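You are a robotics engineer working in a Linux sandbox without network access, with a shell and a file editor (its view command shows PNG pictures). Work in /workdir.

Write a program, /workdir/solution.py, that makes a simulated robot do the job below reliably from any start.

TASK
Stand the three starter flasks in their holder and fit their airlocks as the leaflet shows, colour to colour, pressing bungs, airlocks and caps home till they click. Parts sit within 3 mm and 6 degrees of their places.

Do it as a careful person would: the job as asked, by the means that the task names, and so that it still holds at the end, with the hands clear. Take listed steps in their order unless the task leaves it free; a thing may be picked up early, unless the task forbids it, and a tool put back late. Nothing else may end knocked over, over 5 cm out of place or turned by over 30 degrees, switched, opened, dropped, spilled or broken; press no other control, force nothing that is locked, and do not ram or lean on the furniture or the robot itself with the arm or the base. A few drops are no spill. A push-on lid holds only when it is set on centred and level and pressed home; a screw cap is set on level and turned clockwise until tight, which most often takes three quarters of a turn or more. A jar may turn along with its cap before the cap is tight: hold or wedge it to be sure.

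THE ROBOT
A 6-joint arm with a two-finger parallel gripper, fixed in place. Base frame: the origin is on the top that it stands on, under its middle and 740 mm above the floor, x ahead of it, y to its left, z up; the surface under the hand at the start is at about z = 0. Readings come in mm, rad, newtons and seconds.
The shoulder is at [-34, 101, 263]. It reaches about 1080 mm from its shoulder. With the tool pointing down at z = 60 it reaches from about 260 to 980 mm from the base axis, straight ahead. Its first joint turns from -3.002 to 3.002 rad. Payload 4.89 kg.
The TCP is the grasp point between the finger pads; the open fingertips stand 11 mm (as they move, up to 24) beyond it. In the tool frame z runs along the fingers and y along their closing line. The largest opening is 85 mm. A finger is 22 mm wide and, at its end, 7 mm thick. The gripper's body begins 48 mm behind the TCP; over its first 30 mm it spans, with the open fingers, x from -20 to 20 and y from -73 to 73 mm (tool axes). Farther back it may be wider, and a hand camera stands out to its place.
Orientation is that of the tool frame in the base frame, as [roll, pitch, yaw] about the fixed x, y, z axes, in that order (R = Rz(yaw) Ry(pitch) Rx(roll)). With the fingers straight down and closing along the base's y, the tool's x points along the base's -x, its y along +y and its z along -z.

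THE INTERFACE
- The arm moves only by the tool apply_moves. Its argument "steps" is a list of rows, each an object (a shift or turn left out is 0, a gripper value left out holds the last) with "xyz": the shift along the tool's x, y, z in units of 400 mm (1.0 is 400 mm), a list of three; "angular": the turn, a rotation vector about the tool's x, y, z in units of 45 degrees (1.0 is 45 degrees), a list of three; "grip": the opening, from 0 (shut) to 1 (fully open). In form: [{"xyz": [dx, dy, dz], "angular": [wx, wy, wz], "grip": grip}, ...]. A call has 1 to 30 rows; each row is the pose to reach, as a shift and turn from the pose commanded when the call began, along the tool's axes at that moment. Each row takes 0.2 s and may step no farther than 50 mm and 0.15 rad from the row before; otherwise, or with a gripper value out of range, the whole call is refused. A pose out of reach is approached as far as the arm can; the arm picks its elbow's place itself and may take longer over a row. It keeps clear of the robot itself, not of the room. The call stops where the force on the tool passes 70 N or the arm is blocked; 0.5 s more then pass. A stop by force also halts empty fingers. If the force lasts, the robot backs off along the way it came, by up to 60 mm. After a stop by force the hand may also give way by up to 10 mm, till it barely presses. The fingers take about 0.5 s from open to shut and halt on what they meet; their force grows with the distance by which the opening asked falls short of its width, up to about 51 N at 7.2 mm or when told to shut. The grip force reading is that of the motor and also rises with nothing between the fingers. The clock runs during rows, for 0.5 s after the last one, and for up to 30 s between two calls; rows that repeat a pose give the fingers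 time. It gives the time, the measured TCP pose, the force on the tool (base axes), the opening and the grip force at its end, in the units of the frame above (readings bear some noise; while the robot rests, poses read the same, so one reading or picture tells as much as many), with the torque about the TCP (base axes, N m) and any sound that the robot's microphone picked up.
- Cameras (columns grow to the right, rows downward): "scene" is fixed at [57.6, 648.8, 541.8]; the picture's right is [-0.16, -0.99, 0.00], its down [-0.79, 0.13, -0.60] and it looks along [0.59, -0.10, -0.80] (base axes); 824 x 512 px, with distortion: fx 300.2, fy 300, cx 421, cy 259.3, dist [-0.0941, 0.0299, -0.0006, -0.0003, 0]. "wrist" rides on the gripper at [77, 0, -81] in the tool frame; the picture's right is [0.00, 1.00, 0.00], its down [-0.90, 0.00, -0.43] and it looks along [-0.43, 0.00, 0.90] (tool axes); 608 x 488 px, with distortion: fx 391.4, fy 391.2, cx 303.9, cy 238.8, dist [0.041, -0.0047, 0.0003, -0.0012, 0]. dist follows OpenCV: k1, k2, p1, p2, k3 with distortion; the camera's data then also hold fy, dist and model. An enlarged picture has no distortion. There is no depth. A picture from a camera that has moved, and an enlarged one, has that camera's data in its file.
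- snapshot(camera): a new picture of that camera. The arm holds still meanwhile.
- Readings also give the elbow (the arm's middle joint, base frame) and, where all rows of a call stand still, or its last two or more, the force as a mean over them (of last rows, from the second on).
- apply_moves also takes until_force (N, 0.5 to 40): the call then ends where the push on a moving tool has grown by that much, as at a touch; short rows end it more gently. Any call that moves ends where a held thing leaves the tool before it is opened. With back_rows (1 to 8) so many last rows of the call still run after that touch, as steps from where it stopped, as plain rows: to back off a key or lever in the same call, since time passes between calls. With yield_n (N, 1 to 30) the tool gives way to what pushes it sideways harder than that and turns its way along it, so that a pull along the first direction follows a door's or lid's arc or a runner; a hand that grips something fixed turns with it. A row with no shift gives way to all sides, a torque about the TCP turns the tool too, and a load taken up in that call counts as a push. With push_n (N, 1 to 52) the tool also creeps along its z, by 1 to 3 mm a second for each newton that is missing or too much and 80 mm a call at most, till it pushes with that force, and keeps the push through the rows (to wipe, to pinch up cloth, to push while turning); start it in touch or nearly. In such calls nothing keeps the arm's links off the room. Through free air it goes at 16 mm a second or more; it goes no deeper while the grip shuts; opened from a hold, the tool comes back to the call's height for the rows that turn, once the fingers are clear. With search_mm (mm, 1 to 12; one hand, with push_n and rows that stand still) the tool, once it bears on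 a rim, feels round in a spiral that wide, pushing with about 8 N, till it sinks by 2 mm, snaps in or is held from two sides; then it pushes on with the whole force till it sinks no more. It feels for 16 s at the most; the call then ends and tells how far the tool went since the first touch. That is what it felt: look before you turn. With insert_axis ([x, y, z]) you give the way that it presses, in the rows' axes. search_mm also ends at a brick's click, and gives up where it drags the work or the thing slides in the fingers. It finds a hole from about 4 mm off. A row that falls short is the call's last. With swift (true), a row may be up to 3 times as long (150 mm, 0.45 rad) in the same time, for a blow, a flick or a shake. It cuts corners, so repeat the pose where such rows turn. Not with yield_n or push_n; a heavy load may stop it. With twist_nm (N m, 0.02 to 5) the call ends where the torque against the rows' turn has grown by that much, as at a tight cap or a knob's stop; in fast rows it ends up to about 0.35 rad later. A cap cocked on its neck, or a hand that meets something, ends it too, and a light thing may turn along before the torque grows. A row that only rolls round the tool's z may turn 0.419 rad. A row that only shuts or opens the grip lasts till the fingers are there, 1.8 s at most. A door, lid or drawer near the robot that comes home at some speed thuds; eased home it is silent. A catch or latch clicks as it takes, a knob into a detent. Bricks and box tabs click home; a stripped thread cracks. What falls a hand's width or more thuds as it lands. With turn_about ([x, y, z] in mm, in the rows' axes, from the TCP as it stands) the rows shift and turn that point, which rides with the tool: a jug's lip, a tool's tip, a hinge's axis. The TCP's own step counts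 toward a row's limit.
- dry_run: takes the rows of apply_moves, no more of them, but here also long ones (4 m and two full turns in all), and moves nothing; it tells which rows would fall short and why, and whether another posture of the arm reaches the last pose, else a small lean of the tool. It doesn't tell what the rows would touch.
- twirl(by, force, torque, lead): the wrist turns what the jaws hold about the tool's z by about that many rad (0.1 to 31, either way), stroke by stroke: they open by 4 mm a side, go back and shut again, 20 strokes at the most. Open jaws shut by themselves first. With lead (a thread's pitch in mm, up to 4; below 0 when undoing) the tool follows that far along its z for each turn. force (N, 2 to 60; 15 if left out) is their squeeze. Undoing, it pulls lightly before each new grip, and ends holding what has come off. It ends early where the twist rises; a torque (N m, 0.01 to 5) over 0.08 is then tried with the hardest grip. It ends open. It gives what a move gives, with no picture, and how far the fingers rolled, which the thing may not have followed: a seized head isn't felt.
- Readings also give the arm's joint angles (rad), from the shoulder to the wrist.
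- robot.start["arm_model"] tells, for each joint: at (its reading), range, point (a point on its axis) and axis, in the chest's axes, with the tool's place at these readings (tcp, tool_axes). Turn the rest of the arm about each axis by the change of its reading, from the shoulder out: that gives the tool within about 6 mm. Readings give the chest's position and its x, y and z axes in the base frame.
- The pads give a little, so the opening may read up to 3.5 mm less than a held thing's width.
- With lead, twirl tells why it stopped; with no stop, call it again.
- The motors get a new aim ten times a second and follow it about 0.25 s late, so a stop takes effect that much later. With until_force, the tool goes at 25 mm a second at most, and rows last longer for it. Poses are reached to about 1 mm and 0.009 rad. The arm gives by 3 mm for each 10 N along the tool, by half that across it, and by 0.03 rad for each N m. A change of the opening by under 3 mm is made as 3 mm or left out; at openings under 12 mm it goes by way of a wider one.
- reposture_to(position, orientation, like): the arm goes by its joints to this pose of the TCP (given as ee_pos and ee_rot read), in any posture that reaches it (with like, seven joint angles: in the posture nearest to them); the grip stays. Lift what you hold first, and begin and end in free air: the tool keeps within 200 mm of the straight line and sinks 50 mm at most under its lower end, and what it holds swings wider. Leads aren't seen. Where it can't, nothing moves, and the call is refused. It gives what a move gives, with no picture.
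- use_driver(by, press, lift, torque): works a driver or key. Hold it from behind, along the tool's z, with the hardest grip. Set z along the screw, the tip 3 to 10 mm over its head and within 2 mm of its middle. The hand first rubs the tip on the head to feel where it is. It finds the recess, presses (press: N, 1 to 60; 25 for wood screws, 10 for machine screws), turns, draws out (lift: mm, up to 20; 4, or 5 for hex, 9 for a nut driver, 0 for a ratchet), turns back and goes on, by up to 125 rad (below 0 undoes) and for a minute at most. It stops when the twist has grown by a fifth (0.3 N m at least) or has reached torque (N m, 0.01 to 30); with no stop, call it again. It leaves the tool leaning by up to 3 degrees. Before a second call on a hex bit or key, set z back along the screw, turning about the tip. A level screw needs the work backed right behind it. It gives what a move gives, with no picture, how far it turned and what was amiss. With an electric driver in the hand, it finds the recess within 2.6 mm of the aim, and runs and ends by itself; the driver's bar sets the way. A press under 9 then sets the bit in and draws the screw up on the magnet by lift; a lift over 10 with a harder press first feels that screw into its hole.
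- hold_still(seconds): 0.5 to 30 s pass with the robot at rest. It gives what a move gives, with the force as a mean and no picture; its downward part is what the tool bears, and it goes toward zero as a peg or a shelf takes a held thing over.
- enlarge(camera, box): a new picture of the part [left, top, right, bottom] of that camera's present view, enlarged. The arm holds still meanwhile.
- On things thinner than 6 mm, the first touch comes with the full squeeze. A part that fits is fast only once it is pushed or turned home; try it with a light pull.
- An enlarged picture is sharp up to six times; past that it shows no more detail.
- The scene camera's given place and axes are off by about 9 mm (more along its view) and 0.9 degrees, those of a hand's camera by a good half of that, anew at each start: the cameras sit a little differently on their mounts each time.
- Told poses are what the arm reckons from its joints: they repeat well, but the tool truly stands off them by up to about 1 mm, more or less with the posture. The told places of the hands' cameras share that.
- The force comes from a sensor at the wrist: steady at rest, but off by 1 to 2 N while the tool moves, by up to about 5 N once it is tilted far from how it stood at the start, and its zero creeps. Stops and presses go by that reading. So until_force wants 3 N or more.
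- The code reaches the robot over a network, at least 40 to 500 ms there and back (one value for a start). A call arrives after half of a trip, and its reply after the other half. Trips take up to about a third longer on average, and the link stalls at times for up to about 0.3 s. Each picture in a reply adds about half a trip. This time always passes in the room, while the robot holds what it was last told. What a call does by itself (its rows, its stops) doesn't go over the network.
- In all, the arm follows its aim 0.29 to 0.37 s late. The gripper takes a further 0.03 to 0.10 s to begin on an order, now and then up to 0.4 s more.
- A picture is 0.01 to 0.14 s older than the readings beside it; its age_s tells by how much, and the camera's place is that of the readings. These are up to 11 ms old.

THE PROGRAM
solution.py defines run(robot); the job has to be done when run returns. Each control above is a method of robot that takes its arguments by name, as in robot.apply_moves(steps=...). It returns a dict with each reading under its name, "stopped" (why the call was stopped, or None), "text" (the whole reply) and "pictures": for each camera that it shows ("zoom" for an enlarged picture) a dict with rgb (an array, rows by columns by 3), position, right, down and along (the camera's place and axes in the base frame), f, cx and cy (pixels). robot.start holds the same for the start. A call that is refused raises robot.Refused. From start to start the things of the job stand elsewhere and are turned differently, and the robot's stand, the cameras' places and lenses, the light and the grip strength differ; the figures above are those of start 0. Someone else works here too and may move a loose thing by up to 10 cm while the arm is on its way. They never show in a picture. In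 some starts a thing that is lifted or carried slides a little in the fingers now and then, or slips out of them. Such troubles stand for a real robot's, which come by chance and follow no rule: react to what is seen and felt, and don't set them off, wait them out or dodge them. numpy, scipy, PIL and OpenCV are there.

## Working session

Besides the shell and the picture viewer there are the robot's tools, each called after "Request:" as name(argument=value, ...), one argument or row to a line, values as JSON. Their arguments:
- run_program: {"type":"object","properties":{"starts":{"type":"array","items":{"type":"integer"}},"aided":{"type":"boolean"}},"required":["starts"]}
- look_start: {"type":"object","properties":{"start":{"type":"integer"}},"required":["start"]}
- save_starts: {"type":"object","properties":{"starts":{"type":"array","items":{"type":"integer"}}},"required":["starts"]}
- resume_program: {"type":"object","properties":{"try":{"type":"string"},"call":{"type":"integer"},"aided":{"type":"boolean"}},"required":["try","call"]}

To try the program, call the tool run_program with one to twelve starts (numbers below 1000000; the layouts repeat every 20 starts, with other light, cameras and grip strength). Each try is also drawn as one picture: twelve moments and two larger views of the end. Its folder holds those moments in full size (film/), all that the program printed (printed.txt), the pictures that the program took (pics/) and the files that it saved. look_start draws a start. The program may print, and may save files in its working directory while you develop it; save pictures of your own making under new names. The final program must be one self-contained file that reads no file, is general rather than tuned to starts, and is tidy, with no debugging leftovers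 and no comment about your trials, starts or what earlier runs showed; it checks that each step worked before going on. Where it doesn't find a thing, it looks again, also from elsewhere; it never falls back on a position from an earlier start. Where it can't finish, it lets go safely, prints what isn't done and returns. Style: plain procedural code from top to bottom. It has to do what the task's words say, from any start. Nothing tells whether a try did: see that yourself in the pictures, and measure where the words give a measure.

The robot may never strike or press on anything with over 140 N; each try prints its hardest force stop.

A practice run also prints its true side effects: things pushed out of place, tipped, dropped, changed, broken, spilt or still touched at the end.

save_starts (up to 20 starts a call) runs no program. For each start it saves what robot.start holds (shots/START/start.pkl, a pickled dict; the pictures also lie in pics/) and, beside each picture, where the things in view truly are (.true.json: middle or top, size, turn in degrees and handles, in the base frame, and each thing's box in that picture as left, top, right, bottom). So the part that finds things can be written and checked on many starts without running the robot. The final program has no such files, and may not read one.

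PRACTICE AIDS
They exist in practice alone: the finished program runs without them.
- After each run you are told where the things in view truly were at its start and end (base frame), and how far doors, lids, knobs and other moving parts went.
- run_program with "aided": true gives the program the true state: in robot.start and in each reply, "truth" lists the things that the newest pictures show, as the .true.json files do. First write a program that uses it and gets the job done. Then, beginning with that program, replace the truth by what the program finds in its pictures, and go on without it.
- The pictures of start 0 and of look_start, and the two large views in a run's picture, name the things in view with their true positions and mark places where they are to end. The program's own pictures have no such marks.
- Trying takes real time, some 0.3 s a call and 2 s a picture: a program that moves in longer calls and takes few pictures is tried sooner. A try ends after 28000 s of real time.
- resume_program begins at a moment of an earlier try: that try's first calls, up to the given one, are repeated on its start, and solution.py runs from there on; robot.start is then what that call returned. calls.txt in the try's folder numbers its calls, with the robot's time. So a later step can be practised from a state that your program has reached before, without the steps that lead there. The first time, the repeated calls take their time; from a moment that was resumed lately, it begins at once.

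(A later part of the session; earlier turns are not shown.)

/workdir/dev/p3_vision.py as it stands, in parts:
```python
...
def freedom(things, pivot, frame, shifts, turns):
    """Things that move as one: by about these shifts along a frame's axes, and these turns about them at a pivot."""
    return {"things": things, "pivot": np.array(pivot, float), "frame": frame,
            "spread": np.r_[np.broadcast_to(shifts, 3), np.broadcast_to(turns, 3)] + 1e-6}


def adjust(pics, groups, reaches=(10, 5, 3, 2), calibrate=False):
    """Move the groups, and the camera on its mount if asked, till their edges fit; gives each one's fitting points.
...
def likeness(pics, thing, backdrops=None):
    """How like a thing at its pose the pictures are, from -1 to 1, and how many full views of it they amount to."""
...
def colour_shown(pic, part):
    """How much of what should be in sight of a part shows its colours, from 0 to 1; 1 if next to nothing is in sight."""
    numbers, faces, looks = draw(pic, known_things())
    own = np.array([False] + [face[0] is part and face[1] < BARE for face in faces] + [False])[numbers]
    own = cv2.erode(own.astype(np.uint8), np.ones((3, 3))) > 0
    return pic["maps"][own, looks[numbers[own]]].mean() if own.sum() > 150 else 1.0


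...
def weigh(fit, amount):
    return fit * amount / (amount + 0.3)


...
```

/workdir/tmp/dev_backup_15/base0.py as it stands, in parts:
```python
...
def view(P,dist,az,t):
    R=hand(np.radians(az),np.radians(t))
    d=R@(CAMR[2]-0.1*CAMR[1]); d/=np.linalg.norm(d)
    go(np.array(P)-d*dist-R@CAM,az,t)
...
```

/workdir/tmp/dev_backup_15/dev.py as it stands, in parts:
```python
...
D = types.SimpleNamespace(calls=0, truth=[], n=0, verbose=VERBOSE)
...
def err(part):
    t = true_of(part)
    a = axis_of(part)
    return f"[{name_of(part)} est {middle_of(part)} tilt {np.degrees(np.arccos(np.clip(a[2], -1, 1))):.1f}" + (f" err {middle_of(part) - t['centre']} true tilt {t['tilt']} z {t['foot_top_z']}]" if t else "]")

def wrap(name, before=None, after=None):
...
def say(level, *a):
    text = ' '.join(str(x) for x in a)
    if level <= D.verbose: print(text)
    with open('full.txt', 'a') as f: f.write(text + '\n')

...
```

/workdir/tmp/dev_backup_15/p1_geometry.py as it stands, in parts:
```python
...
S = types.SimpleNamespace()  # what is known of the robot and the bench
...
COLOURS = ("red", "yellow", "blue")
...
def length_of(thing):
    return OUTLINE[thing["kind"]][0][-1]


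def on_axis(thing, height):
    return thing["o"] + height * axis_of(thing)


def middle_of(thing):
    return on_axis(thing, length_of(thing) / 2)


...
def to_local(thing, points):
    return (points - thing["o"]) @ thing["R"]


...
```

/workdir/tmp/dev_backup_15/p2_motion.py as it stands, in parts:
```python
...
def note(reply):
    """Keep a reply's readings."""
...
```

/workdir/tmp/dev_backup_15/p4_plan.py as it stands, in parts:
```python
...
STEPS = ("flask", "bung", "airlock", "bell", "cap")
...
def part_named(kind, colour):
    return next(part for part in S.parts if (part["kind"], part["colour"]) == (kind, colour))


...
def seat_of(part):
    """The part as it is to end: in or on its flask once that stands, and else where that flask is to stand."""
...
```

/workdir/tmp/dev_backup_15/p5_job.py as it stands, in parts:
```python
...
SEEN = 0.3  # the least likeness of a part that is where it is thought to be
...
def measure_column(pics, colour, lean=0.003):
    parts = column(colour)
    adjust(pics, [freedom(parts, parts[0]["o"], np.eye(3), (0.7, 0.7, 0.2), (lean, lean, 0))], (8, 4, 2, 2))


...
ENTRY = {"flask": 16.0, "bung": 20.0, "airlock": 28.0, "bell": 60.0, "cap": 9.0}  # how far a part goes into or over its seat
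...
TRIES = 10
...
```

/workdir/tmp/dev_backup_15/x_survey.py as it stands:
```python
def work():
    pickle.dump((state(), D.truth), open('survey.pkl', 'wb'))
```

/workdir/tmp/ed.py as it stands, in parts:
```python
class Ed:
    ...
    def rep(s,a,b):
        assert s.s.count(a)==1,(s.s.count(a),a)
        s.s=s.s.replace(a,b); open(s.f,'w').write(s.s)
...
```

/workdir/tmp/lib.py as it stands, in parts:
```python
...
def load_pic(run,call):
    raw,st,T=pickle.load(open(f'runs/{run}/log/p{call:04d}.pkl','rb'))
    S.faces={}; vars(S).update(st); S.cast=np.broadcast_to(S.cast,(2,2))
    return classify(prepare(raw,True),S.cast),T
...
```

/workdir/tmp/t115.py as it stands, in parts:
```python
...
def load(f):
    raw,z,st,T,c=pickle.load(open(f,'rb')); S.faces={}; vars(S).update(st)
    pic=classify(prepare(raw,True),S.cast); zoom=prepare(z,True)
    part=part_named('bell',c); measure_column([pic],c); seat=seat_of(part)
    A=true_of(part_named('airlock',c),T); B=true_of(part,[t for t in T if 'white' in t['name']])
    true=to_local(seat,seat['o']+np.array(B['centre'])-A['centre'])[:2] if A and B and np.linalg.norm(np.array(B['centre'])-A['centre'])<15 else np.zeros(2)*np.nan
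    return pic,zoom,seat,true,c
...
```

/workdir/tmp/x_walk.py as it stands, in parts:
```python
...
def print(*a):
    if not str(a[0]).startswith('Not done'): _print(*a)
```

Request:
run_program(
  starts=[2073,1209,1160,1165,1174,1178],
  aided=true,
)

```text
start 2073: the program ran to its end; ended at 663 s after 395 calls; force stops 0; side effects: none; picture: runs/131_start2073/film.png
truly, at the start (base frame, mm): red taped flask middle [454.0, -373.0, 70.0], turned 126.0 degrees; white airlock bell middle [853.0, -164.0, 21.0], turned 16.0 degrees; yellow taped flask middle [347.0, -58.0, 70.0], turned 53.0 degrees; white airlock bell middle [583.0, -59.0, 21.0], turned -167.0 degrees; blue taped flask middle [249.0, -245.0, 70.0], turned -23.0 degrees; white airlock bell middle [861.0, -274.0, 21.0], turned 100.0 degrees; red bung middle [680.0, -389.0, 16.0], turned 139.0 degrees; red banded airlock middle [658.0, -45.0, 17.0], turned -41.0 degrees; red dust cap middle [663.0, -299.0, 6.0], turned -72.0 degrees; yellow bung middle [824.0, -409.0, 16.0], turned 103.0 degrees; yellow banded airlock middle [691.0, -133.0, 17.0], turned 74.0 degrees; yellow dust cap middle [779.0, -340.0, 6.0], turned 35.0 degrees; blue bung middle [728.0, -211.0, 16.0], turned -170.0 degrees; blue banded airlock middle [806.0, -90.0, 17.0], turned 172.0 degrees; blue dust cap middle [841.0, 59.0, 6.0], turned -59.0 degrees; airlock leaflet middle [487.0, 129.0, 133.0], turned -4.0 degrees
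truly, at the end (base frame, mm): red taped flask middle [382.0, -192.0, 76.0], turned 130.0 degrees; white airlock bell middle [501.0, -184.0, 187.0], turned -4.0 degrees; yellow taped flask middle [493.0, -191.0, 78.0], turned 126.0 degrees; white airlock bell middle [382.0, -193.0, 185.0], turned 139.0 degrees; blue taped flask middle [598.0, -193.0, 76.0], turned -56.0 degrees; white airlock bell middle [598.0, -193.0, 185.0], turned 95.0 degrees; red bung middle [382.0, -192.0, 142.0], turned 94.0 degrees; red banded airlock middle [382.0, -192.0, 177.0], turned -141.0 degrees; red dust cap middle [382.0, -192.0, 221.0], turned -65.0 degrees; yellow bung middle [497.0, -187.0, 144.0], turned 105.0 degrees; yellow banded airlock middle [499.0, -185.0, 179.0], turned -102.0 degrees; yellow dust cap middle [502.0, -183.0, 223.0], turned 32.0 degrees; blue bung middle [598.0, -193.0, 142.0], turned -173.0 degrees; blue banded airlock middle [598.0, -193.0, 177.0], turned -116.0 degrees; blue dust cap middle [598.0, -193.0, 221.0], turned -37.0 degrees
END red tilt 0 [6.0, 146.0] centre in holder [-0.4  1.7 76. ] est [ 0.2  1.  76.2]
END yellow tilt 4 [5.0, 152.0] centre in holder [ 2.6  2.5 78. ] est [ 3.6  1.7 78.4]
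END blue tilt 0 [6.0, 146.0] centre in holder [-0.4  0.2 76. ] est [ 0.4 -0.1 76.2]
cpu 91
All three flasks stand in the holder with their airlocks fitted.
The yellow flask leans by 4.5 degrees in its pocket; its middle is 4.6 mm off its place.

start 1209: the program ran to its end; ended at 766 s after 456 calls; force stops 0; side effects: none; picture: runs/131_start1209/film.png
truly, at the start (base frame, mm): red taped flask middle [904.0, -85.0, 70.0], turned -175.0 degrees; white airlock bell middle [525.0, -476.0, 21.0], turned -167.0 degrees; yellow taped flask middle [1037.0, -117.0, 70.0], turned 100.0 degrees; white airlock bell middle [748.0, -169.0, 21.0], turned -38.0 degrees; blue taped flask middle [1069.0, -354.0, 70.0], turned -149.0 degrees; white airlock bell middle [501.0, -253.0, 21.0], turned -67.0 degrees; red bung middle [653.0, -303.0, 16.0], turned 33.0 degrees; red banded airlock middle [484.0, -562.0, 17.0], turned -3.0 degrees; red dust cap middle [665.0, -598.0, 6.0], turned -126.0 degrees; yellow bung middle [699.0, -95.0, 16.0], turned 103.0 degrees; yellow banded airlock middle [717.0, -383.0, 17.0], turned -153.0 degrees; yellow dust cap middle [847.0, -357.0, 6.0], turned 3.0 degrees; blue bung middle [552.0, -53.0, 16.0], turned -100.0 degrees; blue banded airlock middle [924.0, -418.0, 17.0], turned 167.0 degrees; blue dust cap middle [555.0, -344.0, 6.0], turned 172.0 degrees
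truly, at the end (base frame, mm): red taped flask middle [968.0, -257.0, 76.0], turned -60.0 degrees; white airlock bell middle [968.0, -257.0, 185.0], turned 138.0 degrees; yellow taped flask middle [857.0, -259.0, 78.0], turned 14.0 degrees; white airlock bell middle [751.0, -257.0, 185.0], turned -37.0 degrees; blue taped flask middle [752.0, -258.0, 76.0], turned -54.0 degrees; white airlock bell middle [849.0, -266.0, 187.0], turned -61.0 degrees; red bung middle [968.0, -257.0, 142.0], turned -72.0 degrees; red banded airlock middle [968.0, -257.0, 177.0], turned 14.0 degrees; red dust cap middle [968.0, -257.0, 221.0], turned -113.0 degrees; yellow bung middle [853.0, -263.0, 144.0], turned 85.0 degrees; yellow banded airlock middle [851.0, -265.0, 179.0], turned 116.0 degrees; yellow dust cap middle [849.0, -267.0, 223.0], turned 19.0 degrees; blue bung middle [752.0, -258.0, 142.0], turned -115.0 degrees; blue banded airlock middle [752.0, -258.0, 177.0], turned 135.0 degrees; blue dust cap middle [752.0, -258.0, 221.0], turned -172.0 degrees
red airlock: the fingers did not take it
END red tilt 0 [6.0, 146.0] centre in holder [-0.6 -0.1 76. ] est [ 0.7  0.2 76.2]
END yellow tilt 4 [4.0, 153.0] centre in holder [ 2.4  1.9 78. ] est [ 3.7  2.5 78.3]
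END blue tilt 0 [6.0, 146.0] centre in holder [-0.6  0.8 76. ] est [ 0.8  0.7 76.3]
cpu 99
All three flasks stand in the holder with their airlocks fitted.
The yellow flask leans by 4.2 degrees in its pocket; its middle is 5.0 mm off its place.

start 1160: the program ran to its end; ended at 707 s after 411 calls; force stops 0; side effects: none; picture: runs/131_start1160/film.png
truly, at the start (base frame, mm): red taped flask middle [358.0, 443.0, 70.0], turned -66.0 degrees; white airlock bell middle [355.0, 734.0, 21.0], turned -94.0 degrees; yellow taped flask middle [48.0, 235.0, 70.0], turned -85.0 degrees; white airlock bell middle [190.0, 725.0, 21.0], turned 113.0 degrees; blue taped flask middle [355.0, 239.0, 70.0], turned -109.0 degrees; white airlock bell middle [253.0, 834.0, 21.0], turned 175.0 degrees; red bung middle [307.0, 884.0, 16.0], turned -151.0 degrees; red banded airlock middle [29.0, 585.0, 17.0], turned -156.0 degrees; red dust cap middle [117.0, 711.0, 6.0], turned 88.0 degrees; yellow bung middle [126.0, 875.0, 16.0], turned -176.0 degrees; yellow banded airlock middle [68.0, 434.0, 17.0], turned -171.0 degrees; yellow dust cap middle [182.0, 780.0, 6.0], turned -75.0 degrees; blue bung middle [91.0, 615.0, 16.0], turned -131.0 degrees; blue banded airlock middle [197.0, 612.0, 25.0], turned -57.0 degrees; blue dust cap middle [193.0, 852.0, 6.0], turned 75.0 degrees; airlock leaflet middle [-128.0, 454.0, 133.0], turned 93.0 degrees
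truly, at the end (base frame, mm): red taped flask middle [193.0, 383.0, 76.0], turned -63.0 degrees; white airlock bell middle [191.0, 599.0, 185.0], turned -93.0 degrees; yellow taped flask middle [192.0, 494.0, 78.0], turned -31.0 degrees; white airlock bell middle [192.0, 385.0, 185.0], turned 70.0 degrees; blue taped flask middle [192.0, 598.0, 76.0], turned -58.0 degrees; white airlock bell middle [186.0, 503.0, 187.0], turned 167.0 degrees; red bung middle [193.0, 383.0, 142.0], turned 100.0 degrees; red banded airlock middle [193.0, 383.0, 177.0], turned -41.0 degrees; red dust cap middle [193.0, 383.0, 221.0], turned 63.0 degrees; yellow bung middle [190.0, 499.0, 144.0], turned 161.0 degrees; yellow banded airlock middle [189.0, 502.0, 179.0], turned -19.0 degrees; yellow dust cap middle [187.0, 505.0, 223.0], turned -95.0 degrees; blue bung middle [192.0, 598.0, 142.0], turned -136.0 degrees; blue banded airlock middle [192.0, 598.0, 177.0], turned -75.0 degrees; blue dust cap middle [192.0, 598.0, 221.0], turned 67.0 degrees; airlock leaflet middle [-128.0, 454.0, 133.0], turned 93.0 degrees
END red tilt 0 [6.0, 146.0] centre in holder [-0.8 -0.4 76. ] est [ 1.8 -0.3 76. ]
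END yellow tilt 4 [4.0, 153.0] centre in holder [ 2.2  0.5 78. ] est [ 5.2 -0.7 77.9]
END blue tilt 0 [6.0, 146.0] centre in holder [-1.8  0.4 76. ] est [ 0.7  1.  76.2]
cpu 96
All three flasks stand in the holder with their airlocks fitted.
The yellow flask leans by 4.7 degrees in its pocket; its middle is 5.5 mm off its place.

start 1165: the program ran to its end; ended at 653 s after 423 calls; force stops 0; side effects: none; picture: runs/131_start1165/film.png
truly, at the start (base frame, mm): red taped flask middle [297.0, 402.0, 70.0], turned -56.0 degrees; white airlock bell middle [-8.0, 566.0, 21.0], turned -46.0 degrees; yellow taped flask middle [118.0, 262.0, 70.0], turned -157.0 degrees; white airlock bell middle [65.0, 748.0, 21.0], turned 70.0 degrees; blue taped flask middle [-8.0, 421.0, 70.0], turned 117.0 degrees; white airlock bell middle [302.0, 834.0, 21.0], turned -63.0 degrees; red bung middle [29.0, 681.0, 16.0], turned -51.0 degrees; red banded airlock middle [-194.0, 830.0, 17.0], turned 83.0 degrees; red dust cap middle [82.0, 860.0, 6.0], turned 173.0 degrees; yellow bung middle [186.0, 769.0, 16.0], turned 157.0 degrees; yellow banded airlock middle [-87.0, 781.0, 17.0], turned -169.0 degrees; yellow dust cap middle [-49.0, 683.0, 6.0], turned 126.0 degrees; blue bung middle [223.0, 917.0, 16.0], turned 133.0 degrees; blue banded airlock middle [123.0, 881.0, 17.0], turned -139.0 degrees; blue dust cap middle [276.0, 711.0, 6.0], turned 80.0 degrees; airlock leaflet middle [-195.0, 521.0, 133.0], turned 90.0 degrees
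truly, at the end (base frame, mm): red taped flask middle [143.0, 432.0, 76.0], turned -46.0 degrees; white airlock bell middle [145.0, 433.0, 185.0], turned -88.0 degrees; yellow taped flask middle [141.0, 544.0, 78.0], turned 104.0 degrees; white airlock bell middle [136.0, 551.0, 187.0], turned 50.0 degrees; blue taped flask middle [143.0, 649.0, 76.0], turned 98.0 degrees; white airlock bell middle [142.0, 650.0, 185.0], turned -62.0 degrees; red bung middle [143.0, 432.0, 142.0], turned -71.0 degrees; red banded airlock middle [143.0, 432.0, 177.0], turned 41.0 degrees; red dust cap middle [143.0, 432.0, 221.0], turned -149.0 degrees; yellow bung middle [138.0, 548.0, 144.0], turned 162.0 degrees; yellow banded airlock middle [137.0, 550.0, 179.0], turned -6.0 degrees; yellow dust cap middle [135.0, 553.0, 223.0], turned 103.0 degrees; blue bung middle [143.0, 649.0, 142.0], turned 64.0 degrees; blue banded airlock middle [143.0, 649.0, 177.0], turned -1.0 degrees; blue dust cap middle [143.0, 649.0, 221.0], turned 87.0 degrees
END red tilt 0 [6.0, 146.0] centre in holder [ 1.  -0.8 76. ] est [ 0.5  0.7 76.3]
END yellow tilt 4 [4.0, 153.0] centre in holder [ 5.  1. 78.] est [ 4.3  0.9 78.3]
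END blue tilt 0 [6.0, 146.0] centre in holder [ 2.  -1.3 76. ] est [ 1.2 -0.  75.5]
cpu 85
All three flasks stand in the holder with their airlocks fitted.
The yellow flask leans by 4.6 degrees in its pocket; its middle is 5.0 mm off its place.

start 1174: the program ran to its end; ended at 679 s after 412 calls; force stops 0; side effects: none; picture: runs/131_start1174/film.png
truly, at the start (base frame, mm): red taped flask middle [280.0, 293.0, 70.0], turned -144.0 degrees; white airlock bell middle [39.0, 632.0, 21.0], turned -114.0 degrees; yellow taped flask middle [10.0, 472.0, 70.0], turned 58.0 degrees; white airlock bell middle [17.0, 562.0, 21.0], turned -154.0 degrees; blue taped flask middle [126.0, 236.0, 70.0], turned 70.0 degrees; white airlock bell middle [279.0, 775.0, 21.0], turned -34.0 degrees; red bung middle [75.0, 934.0, 16.0], turned -167.0 degrees; red banded airlock middle [164.0, 646.0, 25.0], turned -125.0 degrees; red dust cap middle [111.0, 787.0, 6.0], turned 4.0 degrees; yellow bung middle [191.0, 808.0, 16.0], turned -64.0 degrees; yellow banded airlock middle [324.0, 659.0, 17.0], turned 38.0 degrees; yellow dust cap middle [-148.0, 853.0, 6.0], turned 8.0 degrees; blue bung middle [163.0, 914.0, 16.0], turned -62.0 degrees; blue banded airlock middle [32.0, 766.0, 17.0], turned -172.0 degrees; blue dust cap middle [375.0, 812.0, 6.0], turned -44.0 degrees; airlock leaflet middle [-179.0, 493.0, 133.0], turned 95.0 degrees
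truly, at the end (base frame, mm): red taped flask middle [143.0, 432.0, 76.0], turned -117.0 degrees; white airlock bell middle [136.0, 550.0, 187.0], turned -112.0 degrees; yellow taped flask middle [142.0, 544.0, 78.0], turned 59.0 degrees; white airlock bell middle [143.0, 432.0, 185.0], turned -176.0 degrees; blue taped flask middle [143.0, 648.0, 76.0], turned -11.0 degrees; white airlock bell middle [142.0, 650.0, 185.0], turned -32.0 degrees; red bung middle [143.0, 432.0, 142.0], turned 88.0 degrees; red banded airlock middle [143.0, 432.0, 177.0], turned -91.0 degrees; red dust cap middle [143.0, 432.0, 221.0], turned -13.0 degrees; yellow bung middle [139.0, 548.0, 144.0], turned -64.0 degrees; yellow banded airlock middle [137.0, 550.0, 179.0], turned -13.0 degrees; yellow dust cap middle [135.0, 553.0, 223.0], turned -21.0 degrees; blue bung middle [143.0, 648.0, 142.0], turned -139.0 degrees; blue banded airlock middle [143.0, 648.0, 177.0], turned -40.0 degrees; blue dust cap middle [143.0, 648.0, 221.0], turned -36.0 degrees; airlock leaflet middle [-179.0, 493.0, 133.0], turned 95.0 degrees
END red tilt 0 [6.0, 146.0] centre in holder [-1.3 -0.3 76. ] est [-0.2  0.7 75.7]
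END yellow tilt 4 [4.0, 153.0] centre in holder [ 2.7  0.7 78. ] est [ 4.1  1.2 78.1]
END blue tilt 0 [6.0, 146.0] centre in holder [-1.3 -0.3 76. ] est [-0.1  0.5 75.7]
cpu 99
All three flasks stand in the holder with their airlocks fitted.
The yellow flask leans by 4.4 degrees in its pocket; its middle is 4.8 mm off its place.

start 1178: the program ran to its end; ended at 776 s after 474 calls; force stops 0; side effects: none; picture: runs/131_start1178/film.png
truly, at the start (base frame, mm): red taped flask middle [298.0, 501.0, 70.0], turned -26.0 degrees; white airlock bell middle [148.0, 751.0, 21.0], turned -94.0 degrees; yellow taped flask middle [-9.0, 361.0, 70.0], turned 6.0 degrees; white airlock bell middle [184.0, 855.0, 21.0], turned -180.0 degrees; blue taped flask middle [134.0, 172.0, 70.0], turned 64.0 degrees; white airlock bell middle [-24.0, 537.0, 21.0], turned -44.0 degrees; red bung middle [46.0, 877.0, 16.0], turned -12.0 degrees; red banded airlock middle [-164.0, 730.0, 17.0], turned 119.0 degrees; red dust cap middle [273.0, 667.0, 6.0], turned 1.0 degrees; yellow bung middle [200.0, 796.0, 16.0], turned -7.0 degrees; yellow banded airlock middle [-35.0, 832.0, 55.0], turned 95.0 degrees; yellow dust cap middle [-11.0, 606.0, 6.0], turned -39.0 degrees; blue bung middle [19.0, 474.0, 16.0], turned 95.0 degrees; blue banded airlock middle [363.0, 725.0, 17.0], turned 17.0 degrees; blue dust cap middle [276.0, 823.0, 6.0], turned -136.0 degrees; airlock leaflet middle [-186.0, 449.0, 133.0], turned 88.0 degrees
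truly, at the end (base frame, mm): red taped flask middle [143.0, 382.0, 76.0], turned -17.0 degrees; white airlock bell middle [143.0, 598.0, 185.0], turned -105.0 degrees; yellow taped flask middle [142.0, 494.0, 79.0], turned -9.0 degrees; white airlock bell middle [136.0, 502.0, 187.0], turned 170.0 degrees; blue taped flask middle [143.0, 598.0, 76.0], turned 168.0 degrees; white airlock bell middle [143.0, 383.0, 185.0], turned 19.0 degrees; red bung middle [143.0, 382.0, 142.0], turned -35.0 degrees; red banded airlock middle [143.0, 382.0, 177.0], turned 162.0 degrees; red dust cap middle [143.0, 382.0, 221.0], turned -55.0 degrees; yellow bung middle [139.0, 498.0, 145.0], turned -2.0 degrees; yellow banded airlock middle [137.0, 501.0, 179.0], turned 72.0 degrees; yellow dust cap middle [135.0, 504.0, 223.0], turned -47.0 degrees; blue bung middle [143.0, 598.0, 142.0], turned 92.0 degrees; blue banded airlock middle [143.0, 598.0, 177.0], turned 22.0 degrees; blue dust cap middle [143.0, 598.0, 221.0], turned -135.0 degrees
blue flask: it slipped from the fingers
blue flask: the arm was stopped on its way (stopped in row 6: the held thing left the tool; the commanded pose is now the measured one)
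END red tilt 0 [6.0, 146.0] centre in holder [-0.4  0.  76. ] est [ 0.1 -0.2 76.4]
END yellow tilt 5 [4.0, 153.0] centre in holder [ 3.6  0.9 79. ] est [ 4.6  0.3 78.9]
END blue tilt 0 [6.0, 146.0] centre in holder [-0.4 -0.2 76. ] est [-0.2 -0.5 76.5]
cpu 110
All three flasks stand in the holder with their airlocks fitted.
The yellow flask leans by 4.6 degrees in its pocket; its middle is 5.5 mm off its place.
```

```bash
cd /workdir; cat > tmp/t226.py <<'E'
exec(open('/workdir/tmp/lib.py').read())
import glob
rng=np.random.default_rng(0); out={}
for f in sorted(glob.glob('runs/131*/full.txt')):
    run=f.split('/')[1]
    for l in open(f):
        if not l.startswith('SEATVIEW'): continue
        _,kind,colour,tag,n,a,b=l.split()
        if n!='2': print(l); continue
        pics=[load_pic(run,int(c))[0] for c in (a,b)]
        part=part_named(kind,colour); part['state']='lost'; seat=seat_of(part)
        if tag=='1': seat['o']=seat['o']+rng.normal(size=3)*(1.5,1.5,0)
        part.update(seat,o=on_axis(seat,ENTRY[kind]/2*(1 if tag=='0' else rng.choice((-1,1)))),state='seated')
        k=adjust(pics,[freedom([part],part['o'],seat['R'],(1,1,6),(.05,.05,0))],(16,8,4,2))[0]
        d=to_local(seat,middle_of(part))-(0,0,length_of(part)/2)
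        out.setdefault((kind,tag),[]).append((k,weigh(*likeness(pics,part)),min(colour_shown(p,part) for p in pics),np.hypot(*d[:2]),d[2]))
for k,v in sorted(out.items()):
    v=np.array(v); print(k,len(v)); 
    for i,nm in enumerate(('edges','weigh','colour','side','z')): print('   ',nm,np.sort(v[:,i])[[0,1,2,len(v)//2,-3,-2,-1]])
pickle.dump(out,open('tmp/seatviews.pkl','wb'))
E
python tmp/t226.py
```

```text
('airlock', '0') 19
    edges [30. 33. 34. 54. 64. 65. 85.]
    weigh [-0.63 -0.57 -0.51 -0.35 -0.26 -0.18 -0.14]
    colour [0.   0.   0.   0.02 0.09 0.09 0.17]
    side [0.67 1.06 1.14 2.04 2.9  2.91 3.18]
    z [-1.33  2.01  3.34 16.67 23.4  24.76 29.59]
('airlock', '1') 18
    edges [101. 110. 127. 155. 168. 170. 173.]
    weigh [-0.17 -0.14 -0.11  0.17  0.21  0.21  0.23]
    colour [0.41 0.46 0.51 0.56 0.61 0.64 0.72]
    side [0.64 1.05 1.18 2.73 3.79 4.37 5.21]
    z [-3.2  -2.14 -0.5   0.53  1.36 13.18 16.03]
('bung', '0') 18
    edges [12. 19. 24. 38. 65. 66. 69.]
    weigh [-1.05 -1.03 -1.03 -0.98 -0.13 -0.11 -0.  ]
    colour [0.   0.   0.   0.   0.06 0.07 0.11]
    side [0.52 1.22 2.33 3.74 4.22 4.4  5.12]
    z [-19.41  -2.07   0.5   19.58  23.13  24.01  24.4 ]
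('bung', '1') 18
    edges [108. 109. 112. 135. 146. 147. 153.]
    weigh [0.01 0.03 0.03 0.1  0.19 0.22 0.23]
    colour [0.94 0.94 0.95 0.96 0.99 0.99 1.  ]
    side [0.28 0.32 0.61 1.43 2.74 3.   3.41]
    z [-1.25 -1.17 -0.77 -0.01  0.71  2.02  3.14]
('cap', '0') 18
    edges [ 3.  6.  9. 11. 33. 57. 63.]
    weigh [-0.15 -0.1  -0.08 -0.01 -0.01 -0.01 -0.01]
    colour [0.   0.   0.   0.02 1.   1.   1.  ]
    side [0.78 1.06 1.19 3.03 4.06 5.75 5.81]
    z [-31.35 -31.16 -29.99 -23.88  -2.14   2.47   2.63]
('cap', '1') 18
    edges [113. 127. 128. 138. 149. 151. 155.]
    weigh [-0.    0.01  0.02  0.09  0.13  0.14  0.16]
    colour [0.84 0.88 0.98 1.   1.   1.   1.  ]
    side [0.24 0.3  0.41 1.94 2.56 2.7  2.9 ]
    z [-1.89 -1.42 -1.42 -0.39  0.51  0.69  0.73]
```

```bash
cd /workdir; cat > tmp/e5.py <<'E'
import sys; sys.path.insert(0,'/workdir/tmp')
from ed import Ed
e=Ed('p5_job')
e.rep('''        if weigh(*likeness(pics, part)) < SEEN:
            part["state"] = "lost"
''','''        if to_local(seat, part["o"])[2] < -8 or min(colour_shown(pic, part) for pic in pics) < 0.3:
            part["state"] = "lost"
''')
E
python tmp/e5.py; python - <<'E'
import pickle,numpy as np
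o=pickle.load(open('/workdir/tmp/seatviews.pkl','rb'))
for k,v in sorted(o.items()):
    v=np.array(v); print(k,((v[:,2]>=0.3)&(v[:,4]>=-8)).sum(),len(v))
s=pickle.load(open('/workdir/tmp/s2073.pkl','rb')); print(s.keys())
s['keep_out']=s['keep_out'][:3]; s['way_out']=None
pickle.dump(s,open('/workdir/tmp/s0286.pkl','wb'))
E
cat > tmp/x_cock.py <<'E'
def experiment():
    note(S.robot.start); S.aim_p,S.aim_R=S.p,S.R; S.opening=S.width
    pics=view(on_axis(S.holder,150),330); pics+=view(on_axis(S.holder,150),330,pics)
    for c in COLOURS: measure_column(pics,c,0.008)
    for c in ('red','yellow'): part_named('cap',c)['failures']=TRIES
    cap=part_named('cap','blue'); cap.update(seat_of(cap),state='seated')
    work(); say(0,cap['state'],err(cap))
E
./build.sh 3 /workdir/tmp/s0286.pkl tmp/x_cock.py; sed -n 1,60p dev/p2_motion.py
```

```text
('airlock', '0') 0 19
('airlock', '1') 18 18
('bung', '0') 0 18
('bung', '1') 18 18
('cap', '0') 0 18
('cap', '1') 18 18
dict_keys(['doubt', 'camera_place', 'camera_axes', 'held', 'grasp', 'clicked', 'opening', 'fixtures', 'parts', 'keep_out', 'mount', 'mount_slack', 'cast', 'random', 'width', 'holder'])


# ---------------------------------------------------------------- moving

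ROW_MM, ROW_RAD = 47.0, 0.14
JOINT_LEVER = np.array([800.0, 700.0, 520.0, 330.0, 330.0, 260.0])
TRAVEL_MARGIN = 18.0


def set_pose(p, R):
    S.p, S.R = p, R
    if S.held is not None:
        S.held["o"], S.held["R"] = p + R @ S.grasp["o"], R @ S.grasp["R"]


def note(reply):
    """Keep a reply's readings."""
    S.reply = reply
    set_pose(np.array(reply["ee_pos"], float), Rotation.from_euler("xyz", reply["ee_rot"]).as_matrix())
    S.force = np.array(reply["wrist_force"], float)
    S.width, S.joints = reply["grip_width"], np.delete(reply["joint angles"], 2)
    S.clicked = S.clicked or any(sound in str(reply.get("heard")) for sound in ("snap", "click"))


def send(poses, **options):
    """Take the tool through the poses; False if it was stopped or fell short."""
    for first in range(0, len(poses), 30):
        batch = poses[first:first + 30]
        rows = [{"xyz": (S.aim_R.T @ (p - S.aim_p) / 400).tolist(),
                 "angular": (turn_vector(S.aim_R.T @ R) / (np.pi / 4)).tolist(),
                 "grip": S.opening / 85} for p, R in batch]
        try:
            note(S.robot.apply_moves(steps=rows, **options))
        except S.robot.Refused as refusal:
            raise Trouble(f"a move was refused ({refusal})")
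        S.aim_p, S.aim_R = batch[-1]
        if S.reply["stopped"] or "out of reach" in S.reply["text"]:
            S.aim_p, S.aim_R = S.p, S.R
            return False
    return True


def straight(p0, R0, p1, R1, step):
    """Poses along a straight line, without its first."""
    twist = turn_vector(R1 @ R0.T)
    count = int(max(1, np.ceil(np.linalg.norm(p1 - p0) / step), np.ceil(np.linalg.norm(twist) / ROW_RAD)))
    return [(p0 + s * (p1 - p0), turn(s * twist) @ R0) for s in np.arange(1, count + 1) / count]


def slide(p, R=None, step=25.0, **options):
    """Take the tool's aim straight to a pose."""
    return send(straight(S.aim_p, S.aim_R, p, S.aim_R if R is None else R, step), **options)


def steer(p, R, **options):
    """Take the tool itself straight to a pose, allowing for how far it now stands off its aim."""
    return slide(p + S.aim_p - S.p, R @ S.R.T @ S.aim_R, **options)


def set_opening(opening):
```

Request:
resume_program(
  try="130_start2073",
  call=286,
  aided=true,
)

```text
start 2073: the program crashed; ended at 504 s after 0 calls; force stops 0; side effects: none; picture: runs/132_start2073/film.png
truly, at the start (base frame, mm): red taped flask middle [454.0, -373.0, 70.0], turned 126.0 degrees; white airlock bell middle [853.0, -164.0, 21.0], turned 16.0 degrees; yellow taped flask middle [347.0, -58.0, 70.0], turned 53.0 degrees; white airlock bell middle [583.0, -59.0, 21.0], turned -167.0 degrees; blue taped flask middle [249.0, -245.0, 70.0], turned -23.0 degrees; white airlock bell middle [861.0, -274.0, 21.0], turned 100.0 degrees; red bung middle [680.0, -389.0, 16.0], turned 139.0 degrees; red banded airlock middle [658.0, -45.0, 17.0], turned -41.0 degrees; red dust cap middle [663.0, -299.0, 6.0], turned -72.0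 degrees; yellow bung middle [824.0, -409.0, 16.0], turned 103.0 degrees; yellow banded airlock middle [691.0, -133.0, 17.0], turned 74.0 degrees; yellow dust cap middle [779.0, -340.0, 6.0], turned 35.0 degrees; blue bung middle [728.0, -211.0, 16.0], turned -170.0 degrees; blue banded airlock middle [806.0, -90.0, 17.0], turned 172.0 degrees; blue dust cap middle [841.0, 59.0, 6.0], turned -59.0 degrees; airlock leaflet middle [487.0, 129.0, 133.0], turned -4.0 degrees
truly, at the end (base frame, mm): red taped flask middle [382.0, -195.0, 76.0], turned 131.0 degrees; white airlock bell middle [501.0, -187.0, 187.0], turned 7.0 degrees; yellow taped flask middle [494.0, -192.0, 78.0], turned 126.0 degrees; white airlock bell middle [383.0, -194.0, 185.0], turned 50.0 degrees; blue taped flask middle [599.0, -193.0, 76.0], turned -56.0 degrees; white airlock bell middle [599.0, -193.0, 185.0], turned 102.0 degrees; red bung middle [382.0, -195.0, 142.0], turned -173.0 degrees; red banded airlock middle [382.0, -195.0, 177.0], turned -141.0 degrees; red dust cap middle [663.0, -299.0, 6.0], turned -72.0 degrees; yellow bung middle [498.0, -189.0, 144.0], turned 105.0 degrees; yellow banded airlock middle [501.0, -187.0, 179.0], turned -102.0 degrees; yellow dust cap middle [779.0, -340.0, 6.0], turned 35.0 degrees; blue bung middle [599.0, -193.0, 142.0], turned -178.0 degrees; blue banded airlock middle [599.0, -193.0, 177.0], turned -135.0 degrees; blue dust cap middle [598.0, -189.0, 226.0], turned -36.0 degrees
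Traceback (most recent call last):
  File "solution.py", line 2062, in run
    p, R = S.p, S.R
           ^^^
AttributeError: 'types.SimpleNamespace' object has no attribute 'p'
```

```bash
cd /workdir; sed -i '/^        p, R = S.p, S.R$/d' dev/dev.py; ./build.sh 3 /workdir/tmp/s0286.pkl tmp/x_cock.py
```

```text
(no output)
```

Request:
resume_program(
  try="130_start2073",
  call=286,
  aided=true,
)

```text
start 2073: the program ran to its end; ended at 525 s after 17 calls; force stops 0; side effects: none; picture: runs/133_start2073/film.png
truly, at the start (base frame, mm): red taped flask middle [454.0, -373.0, 70.0], turned 126.0 degrees; white airlock bell middle [853.0, -164.0, 21.0], turned 16.0 degrees; yellow taped flask middle [347.0, -58.0, 70.0], turned 53.0 degrees; white airlock bell middle [583.0, -59.0, 21.0], turned -167.0 degrees; blue taped flask middle [249.0, -245.0, 70.0], turned -23.0 degrees; white airlock bell middle [861.0, -274.0, 21.0], turned 100.0 degrees; red bung middle [680.0, -389.0, 16.0], turned 139.0 degrees; red banded airlock middle [658.0, -45.0, 17.0], turned -41.0 degrees; red dust cap middle [663.0, -299.0, 6.0], turned -72.0 degrees; yellow bung middle [824.0, -409.0, 16.0], turned 103.0 degrees; yellow banded airlock middle [691.0, -133.0, 17.0], turned 74.0 degrees; yellow dust cap middle [779.0, -340.0, 6.0], turned 35.0 degrees; blue bung middle [728.0, -211.0, 16.0], turned -170.0 degrees; blue banded airlock middle [806.0, -90.0, 17.0], turned 172.0 degrees; blue dust cap middle [841.0, 59.0, 6.0], turned -59.0 degrees; airlock leaflet middle [487.0, 129.0, 133.0], turned -4.0 degrees
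truly, at the end (base frame, mm): red taped flask middle [382.0, -195.0, 76.0], turned 131.0 degrees; white airlock bell middle [501.0, -187.0, 187.0], turned 7.0 degrees; yellow taped flask middle [494.0, -192.0, 78.0], turned 126.0 degrees; white airlock bell middle [383.0, -194.0, 185.0], turned 50.0 degrees; blue taped flask middle [599.0, -193.0, 76.0], turned -56.0 degrees; white airlock bell middle [599.0, -193.0, 185.0], turned 102.0 degrees; red bung middle [382.0, -195.0, 142.0], turned -173.0 degrees; red banded airlock middle [382.0, -195.0, 177.0], turned -141.0 degrees; red dust cap middle [663.0, -299.0, 6.0], turned -72.0 degrees; yellow bung middle [498.0, -189.0, 144.0], turned 105.0 degrees; yellow banded airlock middle [501.0, -187.0, 179.0], turned -102.0 degrees; yellow dust cap middle [779.0, -340.0, 6.0], turned 35.0 degrees; blue bung middle [599.0, -193.0, 142.0], turned -178.0 degrees; blue banded airlock middle [599.0, -193.0, 177.0], turned -135.0 degrees; blue dust cap middle [599.0, -193.0, 221.0], turned -44.0 degrees; airlock stand middle [795.0, -28.0, 18.0], turned 0.0 degrees
    287 t505.2 n2  p [ 506.7 -237.4  377.7] off [ 0.2  0.7 -0.3] F [0.2 0.3 0. ] T [-0.07, 0.03, 0.01] w 59.2  
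    289 t508.2 n9  p [ 515.7 -326.1  339. ] off [ 0.5  0.  -0.4] F [0.2 1.2 0.4] T [-0.18, 0.01, 0.04] w 59.2  
== press blue cap blue call 290 t 508.2 cpu 1
    291 t510.9 n6  p [ 581.6 -239.5  363.6] off [ 0.3  0.8 -0. ] F [-0.1  0.2  0. ] T [-0.04, -0.02, 0.0] w 59.2  
    293 t513.1 n5  p [ 567.3 -185.4  363.3] off [-0.3  0.9  0.2] F [-0.5 -0.3  0.1] T [0.04, -0.05, 0.03] w 59.2  
    295 t515.5 n2  p [ 598.9 -192.3  294.8] off [-0.3  0.4 -0.4] F [-0.2 -0.3  0.7] T [0.01, -0.02, 0.01] w 25.2  
    296 t518.1 n3 {'until_force': 5} p [ 599.2 -192.7  260.1] off [0. 0. 0.] F [ 0.  -0.5  1.6] T [-0.01, -0.03, 0.0] w 25.2  stopped in row 3: the force on the tool changed by as much a
    297 t519.1 n1  p [ 599.5 -193.   259.8] off [ 0.3 -0.3  2.4] F [-0.4 -0.8  6.6] T [-0.05, -0.02, 0.01] w 25.2  
    298 t520.1 n1  p [ 599.8 -193.3  259.3] off [ 0.6 -0.5  5.8] F [-1.6 -2.1 13.2] T [-0.1, -0.01, 0.01] w 25.2  
    299 t521.1 n1  p [ 599.2 -192.6  252.5] off [0.3 0.6 3.3] F [-1.   0.3  8.2] T [0.07, 0.04, 0.01] w 25.2  
    300 t522.1 n1  p [ 599.4 -192.7  251.1] off [ 0.6  0.4 11.3] F [-3.4  3.1 25.7] T [0.11, 0.2, 0.0] w 25.7 snap 
    301 t523.2 n1  p [ 598.9 -192.5  256.5] off [-0.5  0.2 -0.6] F [ 0.1 -0.1 -0.1] T [0.0, 0.02, -0.02] w 25.2  
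    302 t525.0 n5  p [ 599.5 -192.7  327.5] off [0.1 0.  0.4] F [-0.3 -0.2  0. ] T [0.0, -0.04, -0.01] w 25.2  
fitted [blue cap est [ 598.9 -192.5  221.1] tilt 0.1 err [-0.1  0.5  0.1] true tilt 0 z [215.0, 227.0]]
```

```bash
cd /workdir; rm -rf tmp/dev_backup_16; cp -r dev tmp/dev_backup_16; cat > tmp/x_inject.py <<'E'
J=types.SimpleNamespace(rng=None,n=0,last=None)
_send=send
def send(poses,**options):
    if J.rng is None: J.rng=np.random.default_rng(int(abs(S.p.sum()*10)+S.robot.start['pictures']['wrist']['rgb'].sum()%9973))
    if (S.held is not None and not options and len(poses)>=2 and S.opening==0 and J.n<4 and S.width>8 and S.held['kind'] in KINDS
            and (S.held['kind']!='flask' or S.held['o'][2]<70) and J.rng.random()<0.075):
        k=J.rng.integers(1,len(poses)+1); _send(poses[:k]); J.n+=1; J.last=S.held
        say(0,'INJECT',D.calls,S.held['colour'],S.held['kind'],'at',to_local(S.holder,middle_of(S.held)).round())
        S.opening=S.width+16; _send([(S.aim_p,S.aim_R)]*3); S.opening=0; _send([(S.aim_p,S.aim_R)]*3)
        return False
    return _send(poses,**options)
KINDS=STEPS
wrap('search',after=lambda out,part,*a: say(1,'  FOUND',D.calls,part['state'],err(part)))
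E
sed -i 's/^            say(0, .END., c/            say(1, "END", c/; s/    say(0, .cpu./    say(1, "cpu"/' dev/dev.py; ./build.sh 0 "" tmp/x_inject.py
```

```text
(no output)
```

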